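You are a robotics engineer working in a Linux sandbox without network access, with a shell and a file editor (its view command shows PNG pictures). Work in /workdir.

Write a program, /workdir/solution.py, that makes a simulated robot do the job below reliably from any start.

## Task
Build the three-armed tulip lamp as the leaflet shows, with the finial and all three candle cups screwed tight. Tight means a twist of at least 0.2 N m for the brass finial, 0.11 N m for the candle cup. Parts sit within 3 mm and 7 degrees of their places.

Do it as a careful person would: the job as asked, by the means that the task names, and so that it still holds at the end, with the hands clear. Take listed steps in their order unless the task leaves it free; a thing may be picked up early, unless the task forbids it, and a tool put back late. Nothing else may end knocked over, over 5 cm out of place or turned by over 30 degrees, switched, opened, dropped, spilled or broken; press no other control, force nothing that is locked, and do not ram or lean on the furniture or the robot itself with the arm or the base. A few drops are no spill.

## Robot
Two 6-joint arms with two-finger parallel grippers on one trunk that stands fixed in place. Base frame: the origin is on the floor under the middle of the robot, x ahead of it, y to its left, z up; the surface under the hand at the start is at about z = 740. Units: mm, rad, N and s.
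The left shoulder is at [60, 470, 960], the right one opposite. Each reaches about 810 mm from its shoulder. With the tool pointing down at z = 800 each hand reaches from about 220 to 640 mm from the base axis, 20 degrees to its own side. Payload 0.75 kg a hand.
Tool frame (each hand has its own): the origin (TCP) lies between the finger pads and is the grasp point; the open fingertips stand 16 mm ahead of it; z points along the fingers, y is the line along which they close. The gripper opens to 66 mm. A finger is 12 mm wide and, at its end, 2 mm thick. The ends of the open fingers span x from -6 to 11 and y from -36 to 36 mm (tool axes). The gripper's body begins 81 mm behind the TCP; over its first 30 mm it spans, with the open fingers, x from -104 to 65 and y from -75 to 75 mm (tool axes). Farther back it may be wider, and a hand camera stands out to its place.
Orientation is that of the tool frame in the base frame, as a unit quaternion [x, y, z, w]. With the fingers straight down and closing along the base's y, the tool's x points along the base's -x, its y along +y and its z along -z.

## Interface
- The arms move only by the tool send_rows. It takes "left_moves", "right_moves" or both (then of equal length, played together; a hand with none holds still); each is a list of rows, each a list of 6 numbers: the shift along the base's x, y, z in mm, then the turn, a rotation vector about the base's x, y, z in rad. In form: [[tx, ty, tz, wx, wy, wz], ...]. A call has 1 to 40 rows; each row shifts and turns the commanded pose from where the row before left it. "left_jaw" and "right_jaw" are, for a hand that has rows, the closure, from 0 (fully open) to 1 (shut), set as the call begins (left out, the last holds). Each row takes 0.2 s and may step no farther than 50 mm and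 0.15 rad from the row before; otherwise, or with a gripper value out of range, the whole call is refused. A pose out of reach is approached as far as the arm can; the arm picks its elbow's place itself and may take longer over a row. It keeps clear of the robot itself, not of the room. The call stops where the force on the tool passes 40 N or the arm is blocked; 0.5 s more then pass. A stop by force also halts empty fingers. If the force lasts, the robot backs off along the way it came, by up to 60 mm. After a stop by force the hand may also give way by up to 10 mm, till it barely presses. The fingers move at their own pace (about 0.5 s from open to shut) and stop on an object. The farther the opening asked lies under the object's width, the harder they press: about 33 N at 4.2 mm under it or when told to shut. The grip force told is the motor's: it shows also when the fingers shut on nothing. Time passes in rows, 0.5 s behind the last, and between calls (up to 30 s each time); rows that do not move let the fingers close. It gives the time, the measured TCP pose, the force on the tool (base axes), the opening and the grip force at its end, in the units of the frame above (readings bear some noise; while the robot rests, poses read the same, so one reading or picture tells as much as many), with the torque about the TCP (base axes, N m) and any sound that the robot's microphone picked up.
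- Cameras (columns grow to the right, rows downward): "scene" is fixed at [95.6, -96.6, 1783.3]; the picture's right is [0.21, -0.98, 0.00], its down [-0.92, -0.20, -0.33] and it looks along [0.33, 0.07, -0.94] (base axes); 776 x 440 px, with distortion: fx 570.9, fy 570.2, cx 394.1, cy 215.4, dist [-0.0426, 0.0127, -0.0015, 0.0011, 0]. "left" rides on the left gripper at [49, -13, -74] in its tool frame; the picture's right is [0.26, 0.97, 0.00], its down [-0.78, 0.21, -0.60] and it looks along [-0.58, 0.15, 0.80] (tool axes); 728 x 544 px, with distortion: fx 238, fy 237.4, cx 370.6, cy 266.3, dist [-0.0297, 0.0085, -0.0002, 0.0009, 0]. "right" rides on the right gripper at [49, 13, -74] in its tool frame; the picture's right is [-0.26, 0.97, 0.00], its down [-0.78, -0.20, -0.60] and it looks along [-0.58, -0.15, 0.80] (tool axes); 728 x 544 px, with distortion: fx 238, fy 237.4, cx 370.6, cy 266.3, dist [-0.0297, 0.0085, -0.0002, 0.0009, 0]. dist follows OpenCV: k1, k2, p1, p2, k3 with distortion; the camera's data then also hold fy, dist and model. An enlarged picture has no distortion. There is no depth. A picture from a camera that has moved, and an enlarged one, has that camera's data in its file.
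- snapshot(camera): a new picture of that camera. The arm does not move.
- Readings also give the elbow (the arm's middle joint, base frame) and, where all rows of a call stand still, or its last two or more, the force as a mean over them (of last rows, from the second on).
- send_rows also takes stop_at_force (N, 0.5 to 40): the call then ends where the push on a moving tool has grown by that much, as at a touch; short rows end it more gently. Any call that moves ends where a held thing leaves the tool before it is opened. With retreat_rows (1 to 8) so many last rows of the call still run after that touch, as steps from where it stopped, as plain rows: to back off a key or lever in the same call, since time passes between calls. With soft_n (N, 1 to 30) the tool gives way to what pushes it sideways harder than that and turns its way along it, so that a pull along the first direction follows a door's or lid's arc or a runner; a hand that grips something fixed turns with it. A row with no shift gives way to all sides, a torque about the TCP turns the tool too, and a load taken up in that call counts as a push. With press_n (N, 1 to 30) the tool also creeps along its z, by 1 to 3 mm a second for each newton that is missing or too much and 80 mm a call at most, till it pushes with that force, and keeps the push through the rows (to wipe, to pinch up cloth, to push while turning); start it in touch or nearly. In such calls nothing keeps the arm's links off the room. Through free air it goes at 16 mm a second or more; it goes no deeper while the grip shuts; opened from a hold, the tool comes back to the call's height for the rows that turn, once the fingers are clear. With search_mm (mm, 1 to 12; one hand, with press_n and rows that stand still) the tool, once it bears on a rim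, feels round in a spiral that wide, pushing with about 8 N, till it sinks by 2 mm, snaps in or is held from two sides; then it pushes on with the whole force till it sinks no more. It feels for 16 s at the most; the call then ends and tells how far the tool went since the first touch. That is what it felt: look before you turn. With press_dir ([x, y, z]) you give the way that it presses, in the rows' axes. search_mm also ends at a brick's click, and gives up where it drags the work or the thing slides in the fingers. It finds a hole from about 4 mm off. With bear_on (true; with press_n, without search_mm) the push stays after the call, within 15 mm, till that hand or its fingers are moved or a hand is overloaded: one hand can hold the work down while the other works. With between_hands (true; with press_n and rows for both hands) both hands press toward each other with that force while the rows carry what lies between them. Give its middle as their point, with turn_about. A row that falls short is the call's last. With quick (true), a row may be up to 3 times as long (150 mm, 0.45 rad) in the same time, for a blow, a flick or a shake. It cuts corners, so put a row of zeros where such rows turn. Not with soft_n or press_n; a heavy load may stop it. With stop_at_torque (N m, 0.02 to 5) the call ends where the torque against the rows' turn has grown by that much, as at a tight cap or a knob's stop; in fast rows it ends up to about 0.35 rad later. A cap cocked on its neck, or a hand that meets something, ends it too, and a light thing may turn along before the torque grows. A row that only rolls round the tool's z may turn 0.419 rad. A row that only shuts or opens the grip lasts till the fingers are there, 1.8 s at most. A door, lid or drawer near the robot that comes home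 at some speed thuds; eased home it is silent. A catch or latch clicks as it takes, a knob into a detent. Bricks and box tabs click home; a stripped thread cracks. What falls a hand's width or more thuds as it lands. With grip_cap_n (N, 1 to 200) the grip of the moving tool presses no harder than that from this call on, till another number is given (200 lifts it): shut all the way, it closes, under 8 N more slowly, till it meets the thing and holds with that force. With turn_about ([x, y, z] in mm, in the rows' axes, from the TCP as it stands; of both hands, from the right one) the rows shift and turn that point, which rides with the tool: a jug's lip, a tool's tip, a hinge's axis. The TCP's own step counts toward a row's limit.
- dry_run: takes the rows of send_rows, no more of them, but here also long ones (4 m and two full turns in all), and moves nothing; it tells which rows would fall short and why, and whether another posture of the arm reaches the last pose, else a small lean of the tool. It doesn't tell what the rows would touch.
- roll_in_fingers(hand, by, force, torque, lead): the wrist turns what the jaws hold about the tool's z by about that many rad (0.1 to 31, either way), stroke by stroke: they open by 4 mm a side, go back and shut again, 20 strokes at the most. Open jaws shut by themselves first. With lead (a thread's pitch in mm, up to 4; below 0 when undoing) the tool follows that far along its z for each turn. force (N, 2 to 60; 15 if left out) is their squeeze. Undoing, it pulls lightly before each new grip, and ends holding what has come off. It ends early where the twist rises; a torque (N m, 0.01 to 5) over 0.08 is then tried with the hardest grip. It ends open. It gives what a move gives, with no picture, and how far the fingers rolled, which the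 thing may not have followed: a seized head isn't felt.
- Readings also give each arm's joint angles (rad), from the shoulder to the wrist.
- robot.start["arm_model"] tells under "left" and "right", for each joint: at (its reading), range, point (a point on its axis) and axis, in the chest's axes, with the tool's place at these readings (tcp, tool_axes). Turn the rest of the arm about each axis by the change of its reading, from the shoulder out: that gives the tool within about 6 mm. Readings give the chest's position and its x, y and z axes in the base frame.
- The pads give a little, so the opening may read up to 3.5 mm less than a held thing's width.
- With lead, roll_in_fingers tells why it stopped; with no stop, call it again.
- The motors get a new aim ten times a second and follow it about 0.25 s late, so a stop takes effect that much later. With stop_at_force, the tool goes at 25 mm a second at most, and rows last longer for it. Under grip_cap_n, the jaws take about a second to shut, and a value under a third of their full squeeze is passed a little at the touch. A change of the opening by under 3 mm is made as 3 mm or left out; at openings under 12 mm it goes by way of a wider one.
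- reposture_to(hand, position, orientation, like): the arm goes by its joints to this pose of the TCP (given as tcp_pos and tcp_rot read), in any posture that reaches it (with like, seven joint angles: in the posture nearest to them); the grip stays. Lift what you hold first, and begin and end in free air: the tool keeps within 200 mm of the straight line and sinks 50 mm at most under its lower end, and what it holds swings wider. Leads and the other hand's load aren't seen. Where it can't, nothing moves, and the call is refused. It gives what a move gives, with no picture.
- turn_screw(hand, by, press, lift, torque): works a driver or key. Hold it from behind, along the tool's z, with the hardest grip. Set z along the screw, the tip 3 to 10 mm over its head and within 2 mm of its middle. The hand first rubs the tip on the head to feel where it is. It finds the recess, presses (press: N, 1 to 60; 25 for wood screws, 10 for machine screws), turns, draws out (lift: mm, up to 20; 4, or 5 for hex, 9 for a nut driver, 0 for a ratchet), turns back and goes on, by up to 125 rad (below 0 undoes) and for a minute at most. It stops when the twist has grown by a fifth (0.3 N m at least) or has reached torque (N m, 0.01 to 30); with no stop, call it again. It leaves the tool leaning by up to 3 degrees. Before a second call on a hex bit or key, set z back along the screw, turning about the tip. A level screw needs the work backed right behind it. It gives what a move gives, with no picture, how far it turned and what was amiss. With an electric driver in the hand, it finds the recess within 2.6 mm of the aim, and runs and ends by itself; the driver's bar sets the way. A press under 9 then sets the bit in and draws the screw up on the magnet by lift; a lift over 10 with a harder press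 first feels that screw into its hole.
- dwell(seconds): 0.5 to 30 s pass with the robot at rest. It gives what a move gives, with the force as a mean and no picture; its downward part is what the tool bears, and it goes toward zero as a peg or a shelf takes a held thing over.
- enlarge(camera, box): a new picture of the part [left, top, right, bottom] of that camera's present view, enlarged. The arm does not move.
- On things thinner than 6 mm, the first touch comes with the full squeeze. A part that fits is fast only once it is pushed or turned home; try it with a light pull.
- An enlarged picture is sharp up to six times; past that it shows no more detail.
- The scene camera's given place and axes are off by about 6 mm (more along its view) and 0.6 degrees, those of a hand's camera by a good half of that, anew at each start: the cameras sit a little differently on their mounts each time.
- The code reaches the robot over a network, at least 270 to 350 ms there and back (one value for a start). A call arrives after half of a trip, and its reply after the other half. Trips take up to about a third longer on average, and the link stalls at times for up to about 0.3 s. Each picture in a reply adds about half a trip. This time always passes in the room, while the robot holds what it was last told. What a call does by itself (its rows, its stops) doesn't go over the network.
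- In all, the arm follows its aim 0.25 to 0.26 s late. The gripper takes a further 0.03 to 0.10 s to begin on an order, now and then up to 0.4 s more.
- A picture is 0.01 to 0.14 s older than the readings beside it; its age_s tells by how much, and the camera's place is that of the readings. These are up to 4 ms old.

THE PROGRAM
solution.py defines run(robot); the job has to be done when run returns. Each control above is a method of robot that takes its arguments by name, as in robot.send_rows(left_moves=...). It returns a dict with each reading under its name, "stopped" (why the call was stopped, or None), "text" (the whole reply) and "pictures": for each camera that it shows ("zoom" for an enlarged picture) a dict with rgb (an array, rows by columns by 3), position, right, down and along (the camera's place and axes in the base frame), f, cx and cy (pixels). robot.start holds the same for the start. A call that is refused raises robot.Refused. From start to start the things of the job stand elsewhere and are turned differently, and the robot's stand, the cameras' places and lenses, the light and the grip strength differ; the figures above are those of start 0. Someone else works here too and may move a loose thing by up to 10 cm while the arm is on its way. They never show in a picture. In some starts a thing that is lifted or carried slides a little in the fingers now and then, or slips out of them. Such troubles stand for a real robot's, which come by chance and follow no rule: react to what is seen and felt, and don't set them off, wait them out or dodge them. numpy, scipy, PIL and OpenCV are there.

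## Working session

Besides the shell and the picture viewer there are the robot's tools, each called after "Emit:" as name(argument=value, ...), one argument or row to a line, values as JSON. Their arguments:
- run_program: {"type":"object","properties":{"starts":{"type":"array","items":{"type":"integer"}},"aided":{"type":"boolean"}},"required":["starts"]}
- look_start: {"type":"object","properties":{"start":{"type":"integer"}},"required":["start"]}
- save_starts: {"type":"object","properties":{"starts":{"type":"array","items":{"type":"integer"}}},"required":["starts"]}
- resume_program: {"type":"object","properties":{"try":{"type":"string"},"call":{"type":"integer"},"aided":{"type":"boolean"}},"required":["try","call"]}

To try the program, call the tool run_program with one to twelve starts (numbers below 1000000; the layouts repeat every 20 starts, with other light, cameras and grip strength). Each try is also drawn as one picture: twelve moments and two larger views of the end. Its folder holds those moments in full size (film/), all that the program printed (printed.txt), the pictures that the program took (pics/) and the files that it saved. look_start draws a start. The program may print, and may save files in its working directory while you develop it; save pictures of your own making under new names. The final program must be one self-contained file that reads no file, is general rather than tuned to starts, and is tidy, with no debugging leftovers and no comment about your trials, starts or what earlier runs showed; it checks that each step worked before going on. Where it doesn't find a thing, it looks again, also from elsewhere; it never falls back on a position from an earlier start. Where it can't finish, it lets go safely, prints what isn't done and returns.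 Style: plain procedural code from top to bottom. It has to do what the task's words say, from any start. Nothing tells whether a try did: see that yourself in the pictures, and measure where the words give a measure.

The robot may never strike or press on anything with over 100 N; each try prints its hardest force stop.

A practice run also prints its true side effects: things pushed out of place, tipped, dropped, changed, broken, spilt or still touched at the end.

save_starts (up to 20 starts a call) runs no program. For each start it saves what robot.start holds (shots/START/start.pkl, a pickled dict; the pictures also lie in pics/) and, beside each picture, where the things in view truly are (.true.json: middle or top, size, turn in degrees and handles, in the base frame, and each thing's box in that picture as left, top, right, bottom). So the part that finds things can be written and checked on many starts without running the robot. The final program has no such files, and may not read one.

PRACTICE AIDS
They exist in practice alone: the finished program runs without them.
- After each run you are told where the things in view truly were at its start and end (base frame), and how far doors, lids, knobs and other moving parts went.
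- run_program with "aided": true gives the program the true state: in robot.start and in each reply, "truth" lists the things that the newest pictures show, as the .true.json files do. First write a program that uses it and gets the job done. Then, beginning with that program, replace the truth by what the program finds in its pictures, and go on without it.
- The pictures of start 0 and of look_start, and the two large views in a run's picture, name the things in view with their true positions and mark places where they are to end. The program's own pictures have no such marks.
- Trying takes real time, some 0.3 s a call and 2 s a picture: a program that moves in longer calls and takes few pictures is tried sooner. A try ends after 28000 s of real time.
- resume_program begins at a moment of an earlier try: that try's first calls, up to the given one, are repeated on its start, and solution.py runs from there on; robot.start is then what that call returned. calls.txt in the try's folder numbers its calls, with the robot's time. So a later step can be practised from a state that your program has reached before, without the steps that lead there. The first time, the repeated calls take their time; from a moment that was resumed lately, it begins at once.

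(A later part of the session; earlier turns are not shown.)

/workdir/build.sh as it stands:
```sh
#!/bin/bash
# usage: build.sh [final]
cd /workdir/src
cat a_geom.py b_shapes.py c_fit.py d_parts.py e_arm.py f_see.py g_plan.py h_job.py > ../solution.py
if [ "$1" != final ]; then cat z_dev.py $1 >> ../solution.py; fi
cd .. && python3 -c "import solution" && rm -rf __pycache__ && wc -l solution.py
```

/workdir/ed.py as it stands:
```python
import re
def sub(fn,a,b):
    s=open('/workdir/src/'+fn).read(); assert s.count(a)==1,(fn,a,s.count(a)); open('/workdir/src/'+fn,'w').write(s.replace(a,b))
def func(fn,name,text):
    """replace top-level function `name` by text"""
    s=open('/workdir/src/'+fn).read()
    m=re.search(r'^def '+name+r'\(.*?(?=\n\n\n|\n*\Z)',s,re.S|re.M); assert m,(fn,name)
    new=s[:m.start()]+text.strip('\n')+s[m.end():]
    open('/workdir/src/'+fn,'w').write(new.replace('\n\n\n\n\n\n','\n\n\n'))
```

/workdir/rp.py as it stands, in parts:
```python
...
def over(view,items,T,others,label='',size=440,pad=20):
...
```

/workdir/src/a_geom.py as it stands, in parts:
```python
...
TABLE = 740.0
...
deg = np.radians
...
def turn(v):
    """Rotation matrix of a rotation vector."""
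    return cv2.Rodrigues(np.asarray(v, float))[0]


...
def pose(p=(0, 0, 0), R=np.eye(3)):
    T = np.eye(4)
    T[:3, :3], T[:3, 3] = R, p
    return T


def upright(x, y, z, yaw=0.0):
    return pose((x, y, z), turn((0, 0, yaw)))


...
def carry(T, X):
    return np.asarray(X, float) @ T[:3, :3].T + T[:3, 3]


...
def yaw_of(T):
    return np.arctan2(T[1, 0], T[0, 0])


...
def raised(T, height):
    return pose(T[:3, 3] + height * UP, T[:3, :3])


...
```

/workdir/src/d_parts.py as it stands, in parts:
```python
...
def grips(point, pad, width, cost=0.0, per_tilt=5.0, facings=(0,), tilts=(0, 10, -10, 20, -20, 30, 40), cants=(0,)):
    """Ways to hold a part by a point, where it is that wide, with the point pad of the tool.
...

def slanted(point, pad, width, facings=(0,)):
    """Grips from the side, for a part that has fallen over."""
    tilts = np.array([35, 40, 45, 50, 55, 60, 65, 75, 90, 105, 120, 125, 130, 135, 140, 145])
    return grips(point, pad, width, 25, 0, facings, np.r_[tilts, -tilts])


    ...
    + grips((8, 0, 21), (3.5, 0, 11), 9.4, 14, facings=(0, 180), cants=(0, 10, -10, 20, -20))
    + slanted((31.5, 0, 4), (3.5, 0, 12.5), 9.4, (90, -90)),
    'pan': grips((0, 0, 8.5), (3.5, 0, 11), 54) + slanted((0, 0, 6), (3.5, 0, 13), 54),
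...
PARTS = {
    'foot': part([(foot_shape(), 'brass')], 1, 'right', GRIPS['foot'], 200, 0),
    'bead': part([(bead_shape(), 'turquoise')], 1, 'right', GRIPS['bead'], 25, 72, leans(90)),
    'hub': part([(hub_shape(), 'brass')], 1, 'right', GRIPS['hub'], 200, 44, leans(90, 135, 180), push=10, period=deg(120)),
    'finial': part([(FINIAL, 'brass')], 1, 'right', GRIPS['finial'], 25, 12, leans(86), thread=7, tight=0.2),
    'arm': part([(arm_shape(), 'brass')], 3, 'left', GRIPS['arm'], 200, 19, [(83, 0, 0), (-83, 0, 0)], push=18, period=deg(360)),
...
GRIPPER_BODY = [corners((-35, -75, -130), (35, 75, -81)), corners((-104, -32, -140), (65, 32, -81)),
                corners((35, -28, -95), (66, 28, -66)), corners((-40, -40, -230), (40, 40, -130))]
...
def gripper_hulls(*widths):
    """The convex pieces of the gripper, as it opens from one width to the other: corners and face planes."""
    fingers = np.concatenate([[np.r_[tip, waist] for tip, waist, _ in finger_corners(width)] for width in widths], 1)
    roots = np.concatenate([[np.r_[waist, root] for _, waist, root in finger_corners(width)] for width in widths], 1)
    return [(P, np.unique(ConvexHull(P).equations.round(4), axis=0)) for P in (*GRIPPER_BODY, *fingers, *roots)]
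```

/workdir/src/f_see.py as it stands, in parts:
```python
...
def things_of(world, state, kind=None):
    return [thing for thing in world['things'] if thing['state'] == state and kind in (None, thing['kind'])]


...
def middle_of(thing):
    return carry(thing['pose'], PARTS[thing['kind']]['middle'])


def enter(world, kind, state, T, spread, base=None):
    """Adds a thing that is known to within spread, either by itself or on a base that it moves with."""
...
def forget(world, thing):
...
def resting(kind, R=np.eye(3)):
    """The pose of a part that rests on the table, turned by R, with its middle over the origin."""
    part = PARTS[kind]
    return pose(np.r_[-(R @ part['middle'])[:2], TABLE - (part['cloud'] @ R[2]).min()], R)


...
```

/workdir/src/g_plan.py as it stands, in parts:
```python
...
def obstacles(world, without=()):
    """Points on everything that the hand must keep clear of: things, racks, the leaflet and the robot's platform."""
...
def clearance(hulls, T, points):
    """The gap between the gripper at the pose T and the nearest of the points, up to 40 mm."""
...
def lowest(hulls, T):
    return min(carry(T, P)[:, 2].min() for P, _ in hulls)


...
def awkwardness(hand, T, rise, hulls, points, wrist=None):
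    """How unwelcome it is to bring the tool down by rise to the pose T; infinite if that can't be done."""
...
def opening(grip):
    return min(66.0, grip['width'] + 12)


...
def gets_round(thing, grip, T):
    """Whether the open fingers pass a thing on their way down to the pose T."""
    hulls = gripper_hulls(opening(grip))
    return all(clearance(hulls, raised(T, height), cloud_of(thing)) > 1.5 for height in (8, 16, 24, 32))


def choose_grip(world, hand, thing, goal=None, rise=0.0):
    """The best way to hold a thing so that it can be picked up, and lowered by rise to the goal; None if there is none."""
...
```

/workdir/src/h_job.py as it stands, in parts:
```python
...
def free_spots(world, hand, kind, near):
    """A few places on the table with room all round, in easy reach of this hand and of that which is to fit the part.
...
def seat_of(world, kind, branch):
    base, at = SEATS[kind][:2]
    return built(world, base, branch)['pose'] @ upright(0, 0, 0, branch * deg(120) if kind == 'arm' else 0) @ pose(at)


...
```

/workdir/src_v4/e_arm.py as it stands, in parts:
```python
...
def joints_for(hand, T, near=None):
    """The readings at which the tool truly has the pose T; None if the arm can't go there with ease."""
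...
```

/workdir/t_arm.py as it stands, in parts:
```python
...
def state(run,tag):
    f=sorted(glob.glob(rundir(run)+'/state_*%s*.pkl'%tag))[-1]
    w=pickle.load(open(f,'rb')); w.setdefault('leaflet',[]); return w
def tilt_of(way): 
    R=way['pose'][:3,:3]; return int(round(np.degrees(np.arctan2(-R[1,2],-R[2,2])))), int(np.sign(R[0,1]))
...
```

```bash
cd /workdir && cat > t_arm2.py <<'EOF'
from t_arm import *
import rp
w=state((26,19),'done_finial')
print(w['site'],w['span'])
for t in w['things']: print(t['kind'],t['state'],middle_of(t).round())
def why(hand,T,rise,hulls,points):
    if T[2, 2] > -0.4 or abs(T[2, 1]) > 0.4: return 'dir'
    if np.linalg.norm(carry(T, (0, 0, -200)) - hand['points'][1]) > 625: return 'far'
    tips, body = lowest(hulls, T) - TABLE, lowest(hulls[:len(GRIPPER_BODY)], T) - TABLE
    if tips < -1.5: return 'tips%.0f'%tips
    if body < 4: return 'body%.0f'%body
    gap = min(body, *(clearance(hulls, raised(T, h), points) for h in np.linspace(0, rise, 4)))
    if gap<=1.5: return 'gap'
    low=joints_for(hand,T)
    if low is None: return 'ik'
    high=joints_for(hand, raised(T, rise), low)
    if high is None: return 'ikhigh'
    if max(abs(low[5]), abs(high[5])) > hand['limits'][5, 1] - 0.1: return 'j6'
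    return '%.0f'%awkwardness(hand,T,rise,hulls,points)
pts=obstacles(w)
for side in ('left','right'):
  h=w['hands'][side]
  for spot in free_spots(w,h,'arm',np.array([350,100,0])):
    print(side,spot[:2,3])
    for R in PARTS['arm']['falls'][:1]:
      for yaw in range(0,360,30):
        T=spot@upright(0,0,0,deg(yaw))@resting('arm',R)
        th=dict(kind='arm',pose=T)
        print('  ',yaw,' '.join('%d/%d:%s%s'%(*tilt_of(y),r,'' if gets_round(th,y,T@y['pose']) else '!') for y in ways if (r:=why(h,T@y['pose'],60,gripper_hulls(y['width'],opening(y)),pts))!='dir' and not r.startswith('body')))
EOF
timeout 300 python3 t_arm2.py
```

```text
(265, np.int64(-35), np.float64(0.2617993877991494)) (np.float64(-546.970806235809), np.float64(268.4096847666333))
arm loose [261. 110. 781.]
arm loose [316. 110. 782.]
arm loose [371. 110. 782.]
pan loose [472. 138. 746.]
pan loose [448. 258. 746.]
pan loose [444.   9. 746.]
candle loose [531. 185. 782.]
candle loose [531. 126. 782.]
candle loose [530.  66. 783.]
cup loose [ 401. -428.  759.]
cup loose [ 424. -325.  759.]
shade loose [ 479. -408.  790.]
shade loose [ 598. -237.  790.]
cup loose [ 466. -536.  759.]
shade loose [ 562. -550.  790.]
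foot built [272. -41. 806.]
bead built [271. -41. 814.]
hub built [272. -41. 844.]
finial built [272. -41. 884.]
left [310.    263.029]
   0 35/-1:gap 40/-1:14 45/-1:7 50/-1:3 55/-1:2 60/-1:2 65/-1:2 35/1:tips-10 45/1:gap 50/1:gap 55/1:11 60/1:6 65/1:4
   30 35/-1:gap 40/-1:gap 45/-1:gap 50/-1:6 55/-1:3 60/-1:2 65/-1:2 35/1:tips-10 45/1:gap 50/1:gap 55/1:gap 60/1:gap 65/1:gap
   60 35/-1:gap 40/-1:gap 45/-1:gap 50/-1:10 55/-1:6 60/-1:4 65/-1:3 35/1:tips-10 45/1:gap 50/1:gap 55/1:gap 60/1:gap 65/1:gap
   90 35/-1:ik 40/-1:ik 45/-1:ik 50/-1:ik 55/-1:ik 60/-1:ik 65/-1:ik 35/1:tips-10 45/1:9 50/1:9 55/1:5 60/1:4 65/1:3
   120 35/-1:11 40/-1:10 45/-1:8 50/-1:7 55/-1:6 60/-1:6 65/-1:4 35/1:tips-10 45/1:9 50/1:3 55/1:2 60/1:2 65/1:2
   150 35/-1:8 40/-1:6 45/-1:4 50/-1:3 55/-1:3 60/-1:2 65/-1:2 35/1:tips-10 45/1:10 50/1:3 55/1:2 60/1:1 65/1:1
   180 35/-1:6 40/-1:4 45/-1:3 50/-1:2 55/-1:2 60/-1:2 65/-1:1 35/1:tips-10 45/1:3 50/1:2 55/1:1 60/1:1 65/1:1
   210 35/-1:9 40/-1:5 45/-1:4 50/-1:2 55/-1:2 60/-1:2 65/-1:2 35/1:tips-10 45/1:3 50/1:2 55/1:2 60/1:2 65/1:2
   240 35/-1:ik 40/-1:ik 45/-1:j6 50/-1:5 55/-1:4 60/-1:ik 65/-1:ik 35/1:tips-10 45/1:4 50/1:4 55/1:4 60/1:ik 65/1:ik
   270 35/-1:gap 40/-1:ik 45/-1:ik 50/-1:ik 55/-1:ik 60/-1:ik 65/-1:ik 35/1:tips-10 45/1:gap 50/1:gap 55/1:gap 60/1:ik 65/1:ik
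   300 35/-1:gap 40/-1:gap 45/-1:gap 50/-1:7 55/-1:5 60/-1:ik 65/-1:ik 35/1:tips-10 45/1:gap 50/1:gap 55/1:gap 60/1:gap 65/1:gap
   330 35/-1:gap 40/-1:gap 45/-1:gap 50/-1:4 55/-1:3 60/-1:2 65/-1:2 35/1:tips-10 45/1:gap 50/1:gap 55/1:gap 60/1:gap 65/1:gap
left [415.    -81.971]
   0 35/-1:far 40/-1:far 45/-1:far 50/-1:far 55/-1:far 60/-1:far 65/-1:far 35/1:far 40/1:far 45/1:far 50/1:far 55/1:far 60/1:far 65/1:far
   30 35/-1:far 40/-1:far 45/-1:far 50/-1:far 55/-1:far 60/-1:far 65/-1:far 35/1:far 40/1:far 45/1:far 50/1:far 55/1:far 60/1:far 65/1:far
   60 35/-1:far 40/-1:far 45/-1:far 50/-1:far 55/-1:far 60/-1:far 65/-1:far 35/1:far 40/1:far 45/1:far 50/1:far 55/1:far 60/1:far 65/1:far
   90 35/-1:far 40/-1:far 45/-1:far 50/-1:far 55/-1:far 60/-1:far 65/-1:far 35/1:far 40/1:far 45/1:far 50/1:far 55/1:far 60/1:far 65/1:far
   120 35/-1:far 40/-1:far 45/-1:far 50/-1:far 55/-1:far 60/-1:far 65/-1:far 35/1:far 40/1:far 45/1:far 50/1:far 55/1:far 60/1:far 65/1:far
   150 35/-1:far 40/-1:far 45/-1:far 50/-1:far 55/-1:far 60/-1:far 65/-1:far 35/1:far 40/1:far 45/1:far 50/1:far 55/1:far 60/1:far 65/1:far
   180 35/-1:far 40/-1:far 45/-1:far 50/-1:far 55/-1:far 60/-1:far 65/-1:far 35/1:far 40/1:far 45/1:far 50/1:far 55/1:far 60/1:far 65/1:far
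   210 35/-1:ik 40/-1:ik 45/-1:ik 50/-1:ik 55/-1:ik 60/-1:ik 65/-1:far 35/1:tips-10 45/1:gap 50/1:ik 55/1:ik 60/1:ik 65/1:far
   240 35/-1:14 40/-1:7 45/-1:4 50/-1:2 55/-1:2 60/-1:2 65/-1:ik 35/1:tips-10 45/1:gap 50/1:gap 55/1:6 60/1:4 65/1:ik
   270 35/-1:gap 40/-1:gap 45/-1:gap 50/-1:gap 55/-1:5 60/-1:2 65/-1:3 35/1:tips-10 45/1:gap 50/1:gap 55/1:gap 60/1:ik 65/1:ik
   300 35/-1:gap 40/-1:gap 45/-1:gap 50/-1:gap 55/-1:gap 60/-1:5 65/-1:ik 35/1:tips-10 45/1:gap 50/1:gap 55/1:gap 60/1:gap 65/1:gap
   330 35/-1:gap 40/-1:gap 45/-1:gap 50/-1:gap 55/-1:ik 60/-1:ik 65/-1:far 35/1:tips-10 45/1:gap 50/1:gap 55/1:gap 60/1:gap 65/1:gap
left [ 250.    -186.971]
   0 35/-1:far 40/-1:far 45/-1:far 50/-1:far 55/-1:far 60/-1:far 65/-1:far 35/1:far 40/1:far 45/1:far 50/1:far 55/1:far 60/1:far 65/1:far
   30 35/-1:far 40/-1:far 45/-1:far 50/-1:far 55/-1:far 60/-1:far 65/-1:far 35/1:far 40/1:far 45/1:far 50/1:far 55/1:far 60/1:far 65/1:far
   60 35/-1:far 40/-1:far 45/-1:far 50/-1:far 55/-1:far 60/-1:far 65/-1:far 35/1:far 40/1:far 45/1:far 50/1:far 55/1:far 60/1:far 65/1:far
   90 35/-1:far 40/-1:far 45/-1:far 50/-1:far 55/-1:far 60/-1:far 65/-1:far 35/1:far 40/1:far 45/1:far 50/1:far 55/1:far 60/1:far 65/1:far
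   120 35/-1:far 40/-1:far 45/-1:far 50/-1:far 55/-1:far 60/-1:far 65/-1:far 35/1:far 40/1:far 45/1:far 50/1:far 55/1:far 60/1:far 65/1:far
   150 35/-1:far 40/-1:far 45/-1:far 50/-1:far 55/-1:far 60/-1:far 65/-1:far 35/1:far 40/1:far 45/1:far 50/1:far 55/1:far 60/1:far 65/1:far
   180 35/-1:far 40/-1:far 45/-1:far 50/-1:far 55/-1:far 60/-1:far 65/-1:far 35/1:far 40/1:far 45/1:far 50/1:far 55/1:far 60/1:far 65/1:far
   210 35/-1:far 40/-1:far 45/-1:far 50/-1:far 55/-1:far 60/-1:far 65/-1:far 35/1:far 40/1:far 45/1:far 50/1:far 55/1:far 60/1:far 65/1:far
   240 35/-1:gap 40/-1:gap 45/-1:gap 50/-1:gap 55/-1:gap 60/-1:ik 65/-1:far 35/1:tips-10 45/1:gap 50/1:gap 55/1:gap 60/1:gap 65/1:far
   270 35/-1:gap 40/-1:gap 45/-1:gap 50/-1:gap 55/-1:gap 60/-1:gap 65/-1:gap 35/1:tips-10 45/1:gap 50/1:gap 55/1:gap 60/1:gap 65/1:gap
   300 35/-1:gap 40/-1:gap 45/-1:gap 50/-1:gap 55/-1:gap 60/-1:gap 65/-1:far 35/1:tips-10 45/1:gap 50/1:gap 55/1:gap 60/1:gap 65/1:gap
   330 35/-1:gap 40/-1:gap 45/-1:far 50/-1:far 55/-1:far 60/-1:far 65/-1:far 35/1:tips-10 45/1:far 50/1:far 55/1:far 60/1:far 65/1:far
left [ 370.    -141.971]
   0 35/-1:far 40/-1:far 45/-1:far 50/-1:far 55/-1:far 60/-1:far 65/-1:far 35/1:far 40/1:far 45/1:far 50/1:far 55/1:far 60/1:far 65/1:far
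   30 35/-1:far 40/-1:far 45/-1:far 50/-1:far 55/-1:far 60/-1:far 65/-1:far 35/1:far 40/1:far 45/1:far 50/1:far 55/1:far 60/1:far 65/1:far
   60 35/-1:far 40/-1:far 45/-1:far 50/-1:far 55/-1:far 60/-1:far 65/-1:far 35/1:far 40/1:far 45/1:far 50/1:far 55/1:far 60/1:far 65/1:far
   90 35/-1:far 40/-1:far 45/-1:far 50/-1:far 55/-1:far 60/-1:far 65/-1:far 35/1:far 40/1:far 45/1:far 50/1:far 55/1:far 60/1:far 65/1:far
   120 35/-1:far 40/-1:far 45/-1:far 50/-1:far 55/-1:far 60/-1:far 65/-1:far 35/1:far 40/1:far 45/1:far 50/1:far 55/1:far 60/1:far 65/1:far
   150 35/-1:far 40/-1:far 45/-1:far 50/-1:far 55/-1:far 60/-1:far 65/-1:far 35/1:far 40/1:far 45/1:far 50/1:far 55/1:far 60/1:far 65/1:far
   180 35/-1:far 40/-1:far 45/-1:far 50/-1:far 55/-1:far 60/-1:far 65/-1:far 35/1:far 40/1:far 45/1:far 50/1:far 55/1:far 60/1:far 65/1:far
   210 35/-1:far 40/-1:far 45/-1:far 50/-1:far 55/-1:far 60/-1:far 65/-1:far 35/1:far 40/1:far 45/1:far 50/1:far 55/1:far 60/1:far 65/1:far
   240 35/-1:gap 40/-1:gap 45/-1:gap 50/-1:gap 55/-1:ik 60/-1:ik 65/-1:far 35/1:tips-10 45/1:gap 50/1:gap 55/1:ik 60/1:ik 65/1:far
   270 35/-1:gap 40/-1:gap 45/-1:gap 50/-1:gap 55/-1:gap 60/-1:ik 65/-1:far 35/1:tips-10 45/1:gap 50/1:gap 55/1:gap 60/1:gap 65/1:gap
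   300 35/-1:gap 40/-1:gap 45/-1:gap 50/-1:gap 55/-1:ik 60/-1:ik 65/-1:far 35/1:tips-10 45/1:gap 50/1:gap 55/1:gap 60/1:gap 65/1:far
   330 35/-1:gap 40/-1:far 45/-1:far 50/-1:far 55/-1:far 60/-1:far 65/-1:far 35/1:tips-10 40/1:far 45/1:far 50/1:far 55/1:far 60/1:far 65/1:far
right [280.    263.029]
   0 35/-1:far 40/-1:far 45/-1:far 50/-1:far 55/-1:far 60/-1:far 65/-1:far 35/1:far 40/1:far 45/1:far 50/1:far 55/1:far 60/1:far 65/1:far
   30 35/-1:far 40/-1:far 45/-1:far 50/-1:far 55/-1:far 60/-1:far 65/-1:far 35/1:far 40/1:far 45/1:far 50/1:far 55/1:far 60/1:far 65/1:far
   60 35/-1:far 40/-1:far 45/-1:far 50/-1:far 55/-1:far 60/-1:far 65/-1:far 35/1:far 40/1:far 45/1:far 50/1:far 55/1:far 60/1:far 65/1:far
   90 35/-1:far 40/-1:far 45/-1:far 50/-1:far 55/-1:far 60/-1:far 65/-1:far 35/1:far 40/1:far 45/1:far 50/1:far 55/1:far 60/1:far 65/1:far
   120 35/-1:far 40/-1:far 45/-1:far 50/-1:far 55/-1:far 60/-1:far 65/-1:far 35/1:far 40/1:far 45/1:far 50/1:far 55/1:far 60/1:far 65/1:far
   150 35/-1:far 40/-1:far 45/-1:far 50/-1:far 55/-1:far 60/-1:far 65/-1:far 35/1:far 40/1:far 45/1:far 50/1:far 55/1:far 60/1:far 65/1:far
   180 35/-1:far 40/-1:far 45/-1:far 50/-1:far 55/-1:far 60/-1:far 65/-1:far 35/1:far 40/1:far 45/1:far 50/1:far 55/1:far 60/1:far 65/1:far
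   210 35/-1:far 40/-1:far 45/-1:far 50/-1:far 55/-1:far 60/-1:far 65/-1:far 35/1:far 40/1:far 45/1:far 50/1:far 55/1:far 60/1:far 65/1:far
   240 35/-1:far 40/-1:far 45/-1:far 50/-1:far 55/-1:far 60/-1:far 65/-1:far 35/1:far 40/1:far 45/1:far 50/1:far 55/1:far 60/1:far 65/1:far
   270 35/-1:gap 40/-1:far 45/-1:far 50/-1:far 55/-1:far 60/-1:far 65/-1:far 35/1:tips-10 45/1:far 50/1:far 55/1:far 60/1:far 65/1:far
   300 35/-1:far 40/-1:far 45/-1:far 50/-1:far 55/-1:far 60/-1:far 65/-1:far 35/1:far 40/1:far 45/1:far 50/1:far 55/1:far 60/1:far 65/1:far
   330 35/-1:far 40/-1:far 45/-1:far 50/-1:far 55/-1:far 60/-1:far 65/-1:far 35/1:far 40/1:far 45/1:far 50/1:far 55/1:far 60/1:far 65/1:far
right [415.    -96.971]
   0 35/-1:5 40/-1:4 45/-1:2 50/-1:1 55/-1:1 60/-1:1 65/-1:1 35/1:tips-10 45/1:3 50/1:2 55/1:2 60/1:1 65/1:1
   30 35/-1:ik 40/-1:ik 45/-1:ik 50/-1:2 55/-1:1 60/-1:1 65/-1:1 35/1:tips-10 45/1:ik 50/1:2 55/1:2 60/1:1 65/1:1
   60 35/-1:far 40/-1:far 45/-1:far 50/-1:ik 55/-1:ik 60/-1:3 65/-1:2 35/1:far 40/1:far 45/1:far 50/1:ik 55/1:ik 60/1:ik 65/1:1
   90 35/-1:far 40/-1:far 45/-1:far 50/-1:far 55/-1:ik 60/-1:ik 65/-1:ik 35/1:far 40/1:far 45/1:far 50/1:far 55/1:ik 60/1:ik 65/1:2
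   120 35/-1:far 40/-1:far 45/-1:far 50/-1:ik 55/-1:ik 60/-1:4 65/-1:2 35/1:far 40/1:far 45/1:far 50/1:ik 55/1:ik 60/1:ik 65/1:2
   150 35/-1:ik 40/-1:ik 45/-1:ik 50/-1:4 55/-1:3 60/-1:3 65/-1:2 35/1:tips-10 45/1:gap 50/1:ik 55/1:3 60/1:3 65/1:2
   180 35/-1:gap 40/-1:gap 45/-1:gap 50/-1:gap 55/-1:11 60/-1:4 65/-1:2 35/1:tips-10 45/1:gap 50/1:gap 55/1:gap 60/1:gap 65/1:gap
   210 35/-1:gap 40/-1:gap 45/-1:gap 50/-1:gap 55/-1:gap 60/-1:4 65/-1:2 35/1:tips-10 45/1:gap 50/1:gap 55/1:gap 60/1:gap 65/1:gap
   240 35/-1:gap 40/-1:13 45/-1:8 50/-1:6 55/-1:6 60/-1:3 65/-1:2 35/1:tips-10 45/1:9 50/1:7 55/1:6 60/1:5 65/1:3
   270 35/-1:ik 40/-1:ik 45/-1:ik 50/-1:ik 55/-1:ik 60/-1:2 65/-1:1 35/1:tips-10 45/1:ik 50/1:ik 55/1:ik 60/1:ik 65/1:ik
   300 35/-1:6 40/-1:5 45/-1:4 50/-1:2 55/-1:2 60/-1:2 65/-1:1 35/1:tips-10 45/1:4 50/1:3 55/1:2 60/1:2 65/1:1
   330 35/-1:5 40/-1:4 45/-1:3 50/-1:2 55/-1:1 60/-1:1 65/-1:1 35/1:tips-10 45/1:3 50/1:2 55/1:1 60/1:1 65/1:1
right [ 250.    -186.971]
   0 35/-1:6 40/-1:4 45/-1:3 50/-1:2 55/-1:2 60/-1:2 65/-1:2 35/1:tips-10 45/1:3 50/1:2 55/1:1 60/1:2 65/1:2
   30 35/-1:6 40/-1:4 45/-1:3 50/-1:2 55/-1:2 60/-1:2 65/-1:1 35/1:tips-10 45/1:3 50/1:2 55/1:1 60/1:1 65/1:1
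   60 35/-1:9 40/-1:8 45/-1:7 50/-1:6 55/-1:5 60/-1:5 65/-1:4 35/1:tips-10 45/1:3 50/1:2 55/1:2 60/1:2 65/1:2
   90 35/-1:gap 40/-1:gap 45/-1:gap 50/-1:gap 55/-1:ik 60/-1:ik 65/-1:ik 35/1:tips-10 45/1:gap 50/1:gap 55/1:7 60/1:5 65/1:4
   120 35/-1:gap 40/-1:gap 45/-1:gap 50/-1:gap 55/-1:gap 60/-1:7 65/-1:5 35/1:tips-10 45/1:gap 50/1:gap 55/1:gap 60/1:gap 65/1:gap
   150 35/-1:gap 40/-1:gap 45/-1:gap 50/-1:gap 55/-1:gap 60/-1:gap 65/-1:gap 35/1:tips-10 45/1:gap 50/1:gap 55/1:gap 60/1:gap 65/1:gap
   180 35/-1:gap 40/-1:gap 45/-1:gap 50/-1:gap 55/-1:gap 60/-1:gap 65/-1:gap 35/1:tips-10 45/1:gap 50/1:gap 55/1:gap 60/1:gap 65/1:gap
   210 35/-1:gap 40/-1:gap 45/-1:gap 50/-1:gap 55/-1:gap 60/-1:gap 65/-1:gap 35/1:tips-10 45/1:gap 50/1:gap 55/1:gap 60/1:gap 65/1:gap
   240 35/-1:gap 40/-1:gap 45/-1:gap 50/-1:gap 55/-1:gap 60/-1:gap 65/-1:gap 35/1:tips-10 45/1:gap 50/1:gap 55/1:gap 60/1:gap 65/1:gap
   270 35/-1:gap 40/-1:gap 45/-1:gap 50/-1:gap 55/-1:gap 60/-1:gap 65/-1:gap 35/1:tips-10 45/1:gap 50/1:gap 55/1:gap 60/1:gap 65/1:gap
   300 35/-1:gap 40/-1:gap 45/-1:gap 50/-1:gap 55/-1:gap 60/-1:gap 65/-1:gap 35/1:tips-10 45/1:gap 50/1:gap 55/1:gap 60/1:gap 65/1:gap
   330 35/-1:7 40/-1:5 45/-1:4 50/-1:3 55/-1:3 60/-1:3 65/-1:3 35/1:tips-10 45/1:3 50/1:2 55/1:3 60/1:3 65/1:3
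right [355.    233.029]
   0 35/-1:far 40/-1:far 45/-1:far 50/-1:far 55/-1:far 60/-1:far 65/-1:far 35/1:far 40/1:far 45/1:far 50/1:far 55/1:far 60/1:far 65/1:far
   30 35/-1:far 40/-1:far 45/-1:far 50/-1:far 55/-1:far 60/-1:far 65/-1:far 35/1:far 40/1:far 45/1:far 50/1:far 55/1:far 60/1:far 65/1:far
   60 35/-1:far 40/-1:far 45/-1:far 50/-1:far 55/-1:far 60/-1:far 65/-1:far 35/1:far 40/1:far 45/1:far 50/1:far 55/1:far 60/1:far 65/1:far
   90 35/-1:far 40/-1:far 45/-1:far 50/-1:far 55/-1:far 60/-1:far 65/-1:far 35/1:far 40/1:far 45/1:far 50/1:far 55/1:far 60/1:far 65/1:far
   120 35/-1:far 40/-1:far 45/-1:far 50/-1:far 55/-1:far 60/-1:far 65/-1:far 35/1:far 40/1:far 45/1:far 50/1:far 55/1:far 60/1:far 65/1:far
   150 35/-1:far 40/-1:far 45/-1:far 50/-1:far 55/-1:far 60/-1:far 65/-1:far 35/1:far 40/1:far 45/1:far 50/1:far 55/1:far 60/1:far 65/1:far
   180 35/-1:far 40/-1:far 45/-1:far 50/-1:far 55/-1:far 60/-1:far 65/-1:far 35/1:far 40/1:far 45/1:far 50/1:far 55/1:far 60/1:far 65/1:far
   210 35/-1:far 40/-1:far 45/-1:far 50/-1:far 55/-1:far 60/-1:far 65/-1:far 35/1:far 40/1:far 45/1:far 50/1:far 55/1:far 60/1:far 65/1:far
   240 35/-1:far 40/-1:far 45/-1:far 50/-1:far 55/-1:far 60/-1:far 65/-1:far 35/1:far 40/1:far 45/1:far 50/1:far 55/1:far 60/1:far 65/1:far
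   270 35/-1:gap 40/-1:gap 45/-1:far 50/-1:far 55/-1:far 60/-1:far 65/-1:far 35/1:tips-10 45/1:far 50/1:far 55/1:far 60/1:far 65/1:far
   300 35/-1:far 40/-1:far 45/-1:far 50/-1:far 55/-1:far 60/-1:far 65/-1:far 35/1:far 40/1:far 45/1:far 50/1:far 55/1:far 60/1:far 65/1:far
   330 35/-1:far 40/-1:far 45/-1:far 50/-1:far 55/-1:far 60/-1:far 65/-1:far 35/1:far 40/1:far 45/1:far 50/1:far 55/1:far 60/1:far 65/1:far
```

```bash
cd /workdir && cat > t_arm3.py <<'EOF'
from t_re import *
w=state((26,19),'done_finial')
th=things_of(w,'loose','arm')[0]; th['state']='rack'
pts=obstacles(w)
for b in range(3):
  for side in ('left','right'):
    h=w['hands'][side]; g=seat_of(w,'arm',b)
    ok=[(tilt_of(y),round(c,1)) for y in ways if np.isfinite(c:=awkwardness(h,g@y['pose'],44,gripper_hulls(y['width'],opening(y)),pts))]
    print('  seat',round(np.degrees(yaw_of(g))),side,' '.join('%d/%d:%.0f'%(*t,c) for t,c in ok))
print([ (tilt_of(y), round(clearance(gripper_hulls(y['width'] + 3.5), y['pose'], PARTS['arm']['cloud']),1)) for y in ways])
for side,spot in (('right',(415,-97)),('left',(310,263))):
  for R in PARTS['arm']['falls']:
    for yaw in range(0,360,30):
      t=enter(w,'arm','loose',upright(*spot,0,deg(yaw))@resting('arm',R),np.zeros(6))
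      r=[choose_grip(w,w['hands'][side],t,seat_of(w,'arm',b),44) for b in range(3)]
      if any(r): print(side,yaw,R[2,1].round(1),[g and tilt_of(g) for g in r])
      forget(w,t)
EOF
timeout 500 python3 t_arm3.py
```

```text
  seat 11 left 35/-1:6 40/-1:6 45/-1:7 50/-1:7 55/-1:7 60/-1:7 35/1:5 40/1:6 45/1:7 50/1:7 55/1:8 60/1:8 65/1:8
  seat 11 right -35/-1:5 -40/-1:5 -45/-1:5 -50/-1:5 -55/-1:6 -60/-1:6 -65/-1:6 -35/1:5 -40/1:5 -45/1:5 -50/1:5 -55/1:6 -60/1:6 -65/1:6
  seat 131 left -35/-1:4 -40/-1:5 -45/-1:5 -50/-1:5 -55/-1:5 -60/-1:5 -65/-1:5 35/-1:4 40/-1:5 45/-1:5 50/-1:9 35/1:5 40/1:5 45/1:5 50/1:5 55/1:6 60/1:7 65/1:14 -35/1:4 -40/1:4 -45/1:5 -50/1:5 -55/1:5 -60/1:7
  seat 131 right 35/-1:5 40/-1:6 45/-1:6 50/-1:10 35/1:5 40/1:5 45/1:6 50/1:6 55/1:6 60/1:6 65/1:13
  seat -109 left -35/-1:5 -40/-1:5 -45/-1:5 -50/-1:5 -55/-1:5 -60/-1:6 -65/-1:12 -35/1:5 -40/1:5 -45/1:5 -50/1:10
  seat -109 right -35/-1:5 -40/-1:5 -45/-1:5 -50/-1:5 -55/-1:5 -60/-1:6 -65/-1:12 35/-1:4 40/-1:4 45/-1:4 50/-1:4 55/-1:5 60/-1:5 65/-1:5 35/1:4 40/1:4 45/1:4 50/1:5 55/1:5 60/1:5 65/1:5 -35/1:5 -40/1:5 -45/1:5 -50/1:10
[((-35, -1), np.float64(-4.0)), ((-40, -1), np.float64(-2.7)), ((-45, -1), np.float64(-1.4)), ((-50, -1), np.float64(-0.8)), ((-55, -1), np.float64(-0.1)), ((-60, -1), np.float64(-0.2)), ((-65, -1), np.float64(-0.1)), ((35, -1), np.float64(-1.9)), ((40, -1), np.float64(-0.6)), ((45, -1), np.float64(-0.3)), ((50, -1), np.float64(-0.2)), ((55, -1), np.float64(-0.1)), ((60, -1), np.float64(-0.1)), ((65, -1), np.float64(-0.1)), ((35, 1), np.float64(-3.5)), ((40, 1), np.float64(-2.2)), ((45, 1), np.float64(-1.1)), ((50, 1), np.float64(-0.6)), ((55, 1), np.float64(-0.2)), ((60, 1), np.float64(-0.2)), ((65, 1), np.float64(-0.1)), ((-35, 1), np.float64(-2.2)), ((-40, 1), np.float64(-1.3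)), ((-45, 1), np.float64(-0.4)), ((-50, 1), np.float64(-0.2)), ((-55, 1), np.float64(-0.1)), ((-60, 1), np.float64(-0.1)), ((-65, 1), np.float64(-0.1))]
```

```bash
cd /workdir && python3 - <<'EOF'
from ed import *
sub('d_parts.py','''def slanted(point, pad, width, facings=(0,)):
    """Grips from the side, for a part that has fallen over."""
    tilts = np.array([35, 40, 45, 50, 55, 60, 65, 75, 90, 105, 120, 125, 130, 135, 140, 145])
    return grips(point, pad, width, 25, 0, facings, np.r_[tilts, -tilts])
''','''def slanted(point, pad, width, facings=(0,), slope=0.0):
    """Grips from the side, for a part that has fallen over; slope is how far it leans about its y axis at that point."""
    tilts = np.array([35, 40, 45, 50, 55, 60, 65, 75, 90, 105, 120, 125, 130, 135, 140, 145])
    return [dict(way, pose=pose(point, turn((0, deg(slope), 0))) @ way['pose'])
            for way in grips(np.zeros(3), pad, width, 25, 0, facings, np.r_[tilts, -tilts])]
''')
sub('d_parts.py','slanted((31.5, 0, 4), (3.5, 0, 12.5), 9.4, (90, -90))','slanted((31.5, 0, 4), (3.5, 0, 12.5), 9.4, (90, -90), -15)')
EOF
./build.sh && timeout 500 python3 t_arm3.py | sed 's/np.float64//g'
```

```text
2261 solution.py
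  seat 11 left 36/1:10
  seat 11 right -36/-1:11 -41/-1:8 -46/-1:7 -51/-1:7 -56/-1:7 -61/-1:7 36/1:13 -36/1:8 -41/1:7 -46/1:7 -51/1:7 -56/1:6 -61/1:6
  seat 131 left -36/-1:8 -41/-1:6 -46/-1:5 -51/-1:5 -56/-1:5 -61/-1:6 36/-1:10 36/1:12 41/1:11 -36/1:6 -41/1:5 -46/1:5 -51/1:5 -56/1:5 -61/1:5
  seat 131 right 46/-1:8 46/1:8 51/1:8 56/1:10 61/1:13
  seat -109 left -36/-1:9 -41/-1:6 -46/-1:6 -51/-1:6 -56/-1:6 -61/-1:7 -36/1:7 -41/1:6 -46/1:6
  seat -109 right -36/-1:9 -41/-1:6 -46/-1:6 -51/-1:6 -56/-1:6 -61/-1:6 36/-1:7 41/-1:5 46/-1:5 51/-1:5 56/-1:5 61/-1:5 36/1:10 41/1:7 46/1:5 51/1:5 56/1:5 61/1:5 -36/1:7 -41/1:6 -46/1:6
[((-36, -1), (-2.9)), ((-41, -1), (-1.3)), ((-46, -1), (0.2)), ((-51, -1), (1.3)), ((-56, -1), (1.1)), ((-61, -1), (1.3)), ((36, -1), (-0.4)), ((41, -1), (1.0)), ((46, -1), (1.2)), ((51, -1), (1.3)), ((56, -1), (1.3)), ((61, -1), (1.4)), ((36, 1), (-2.4)), ((41, 1), (-1.3)), ((46, 1), (0.2)), ((51, 1), (1.3)), ((56, 1), (1.1)), ((61, 1), (1.3)), ((-36, 1), (-0.4)), ((-41, 1), (0.7)), ((-46, 1), (1.2)), ((-51, 1), (1.3)), ((-56, 1), (1.3)), ((-61, 1), (1.4))]
right 0 1.0 [None, (56, 1), (66, -1)]
right 30 1.0 [None, (51, 1), (66, -1)]
right 60 1.0 [None, (51, 1), (61, -1)]
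right 90 1.0 [None, (51, 1), (66, 1)]
right 120 1.0 [None, (61, 1), (66, 1)]
right 150 1.0 [None, None, (66, 1)]
right 180 1.0 [None, None, (66, 1)]
right 210 1.0 [None, (56, 1), (66, -1)]
right 240 1.0 [None, (56, 1), (66, -1)]
right 270 1.0 [None, None, (66, -1)]
right 300 1.0 [None, (61, 1), (66, -1)]
right 330 1.0 [None, None, (66, -1)]
right 0 -1.0 [(-66, 1), None, (-56, -1)]
right 30 -1.0 [(-66, 1), None, None]
right 60 -1.0 [(-66, 1), None, None]
right 90 -1.0 [(-66, 1), None, (-61, -1)]
right 120 -1.0 [(-66, 1), None, None]
right 150 -1.0 [(-66, 1), None, (-56, -1)]
right 180 -1.0 [(-66, 1), None, (-56, -1)]
right 210 -1.0 [(-61, 1), None, (-61, -1)]
right 240 -1.0 [(-61, 1), None, (-61, -1)]
right 270 -1.0 [(-66, 1), None, None]
right 300 -1.0 [(-66, -1), None, None]
right 330 -1.0 [(-66, 1), None, None]
left 0 -1.0 [None, (-56, -1), (-56, -1)]
left 60 -1.0 [None, (-56, 1), None]
left 90 -1.0 [None, (-61, 1), None]
left 120 -1.0 [None, (-66, -1), (-61, -1)]
left 150 -1.0 [None, (-61, 1), None]
left 180 -1.0 [None, (-61, 1), None]
left 210 -1.0 [None, (-66, -1), (-61, -1)]
left 240 -1.0 [None, (-66, -1), (-56, -1)]
left 270 -1.0 [None, (-66, -1), (-56, -1)]
left 300 -1.0 [None, (-61, -1), (-56, -1)]
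left 330 -1.0 [None, (-56, -1), (-56, -1)]
```

```bash
cd /workdir && timeout 560 python3 -u t_re.py arm done_arm0 0 4
```

```text
3 [233.  86.] yaw -84 lean 83 seat 132 True l->[370.  84.]/83 seat:right 5s
3 [288. 102.] yaw -45 lean 83 seat 132 True r->[385.  69.]/83 seat:right 28s
3 [226. 123.] yaw -141 lean 83 seat 132 True l->[355.  99.]/83 seat:left 5s
3 [340. 118.] yaw -60 lean 83 seat 132 True l->[445.  -6.]/83 seat:right 11s
19 [464.  82.] yaw -106 lean 83 seat 131 True l->[317. 110.]/1 seat:left 3s
19 [323.  57.] yaw 24 lean 83 seat 131 True seat:left 0s
19 [354. 208.] yaw -58 lean 83 seat 131 True seat:left 0s
19 [346.  78.] yaw -90 lean 83 seat 131 True l->[310. 263.]/83 seat:left 5sTraceback (most recent call last):
  File "/workdir/t_re.py", line 23, in <module>
    t=things_of(w,'loose',kind)[0]
      ~~~~~~~~~~~~~~~~~~~~~~~~~^^^
IndexError: list index out of range
```

```bash
cd /workdir && ./build.sh && rm -rf src_v5 && cp -r src src_v5
```

```text
2261 solution.py
```

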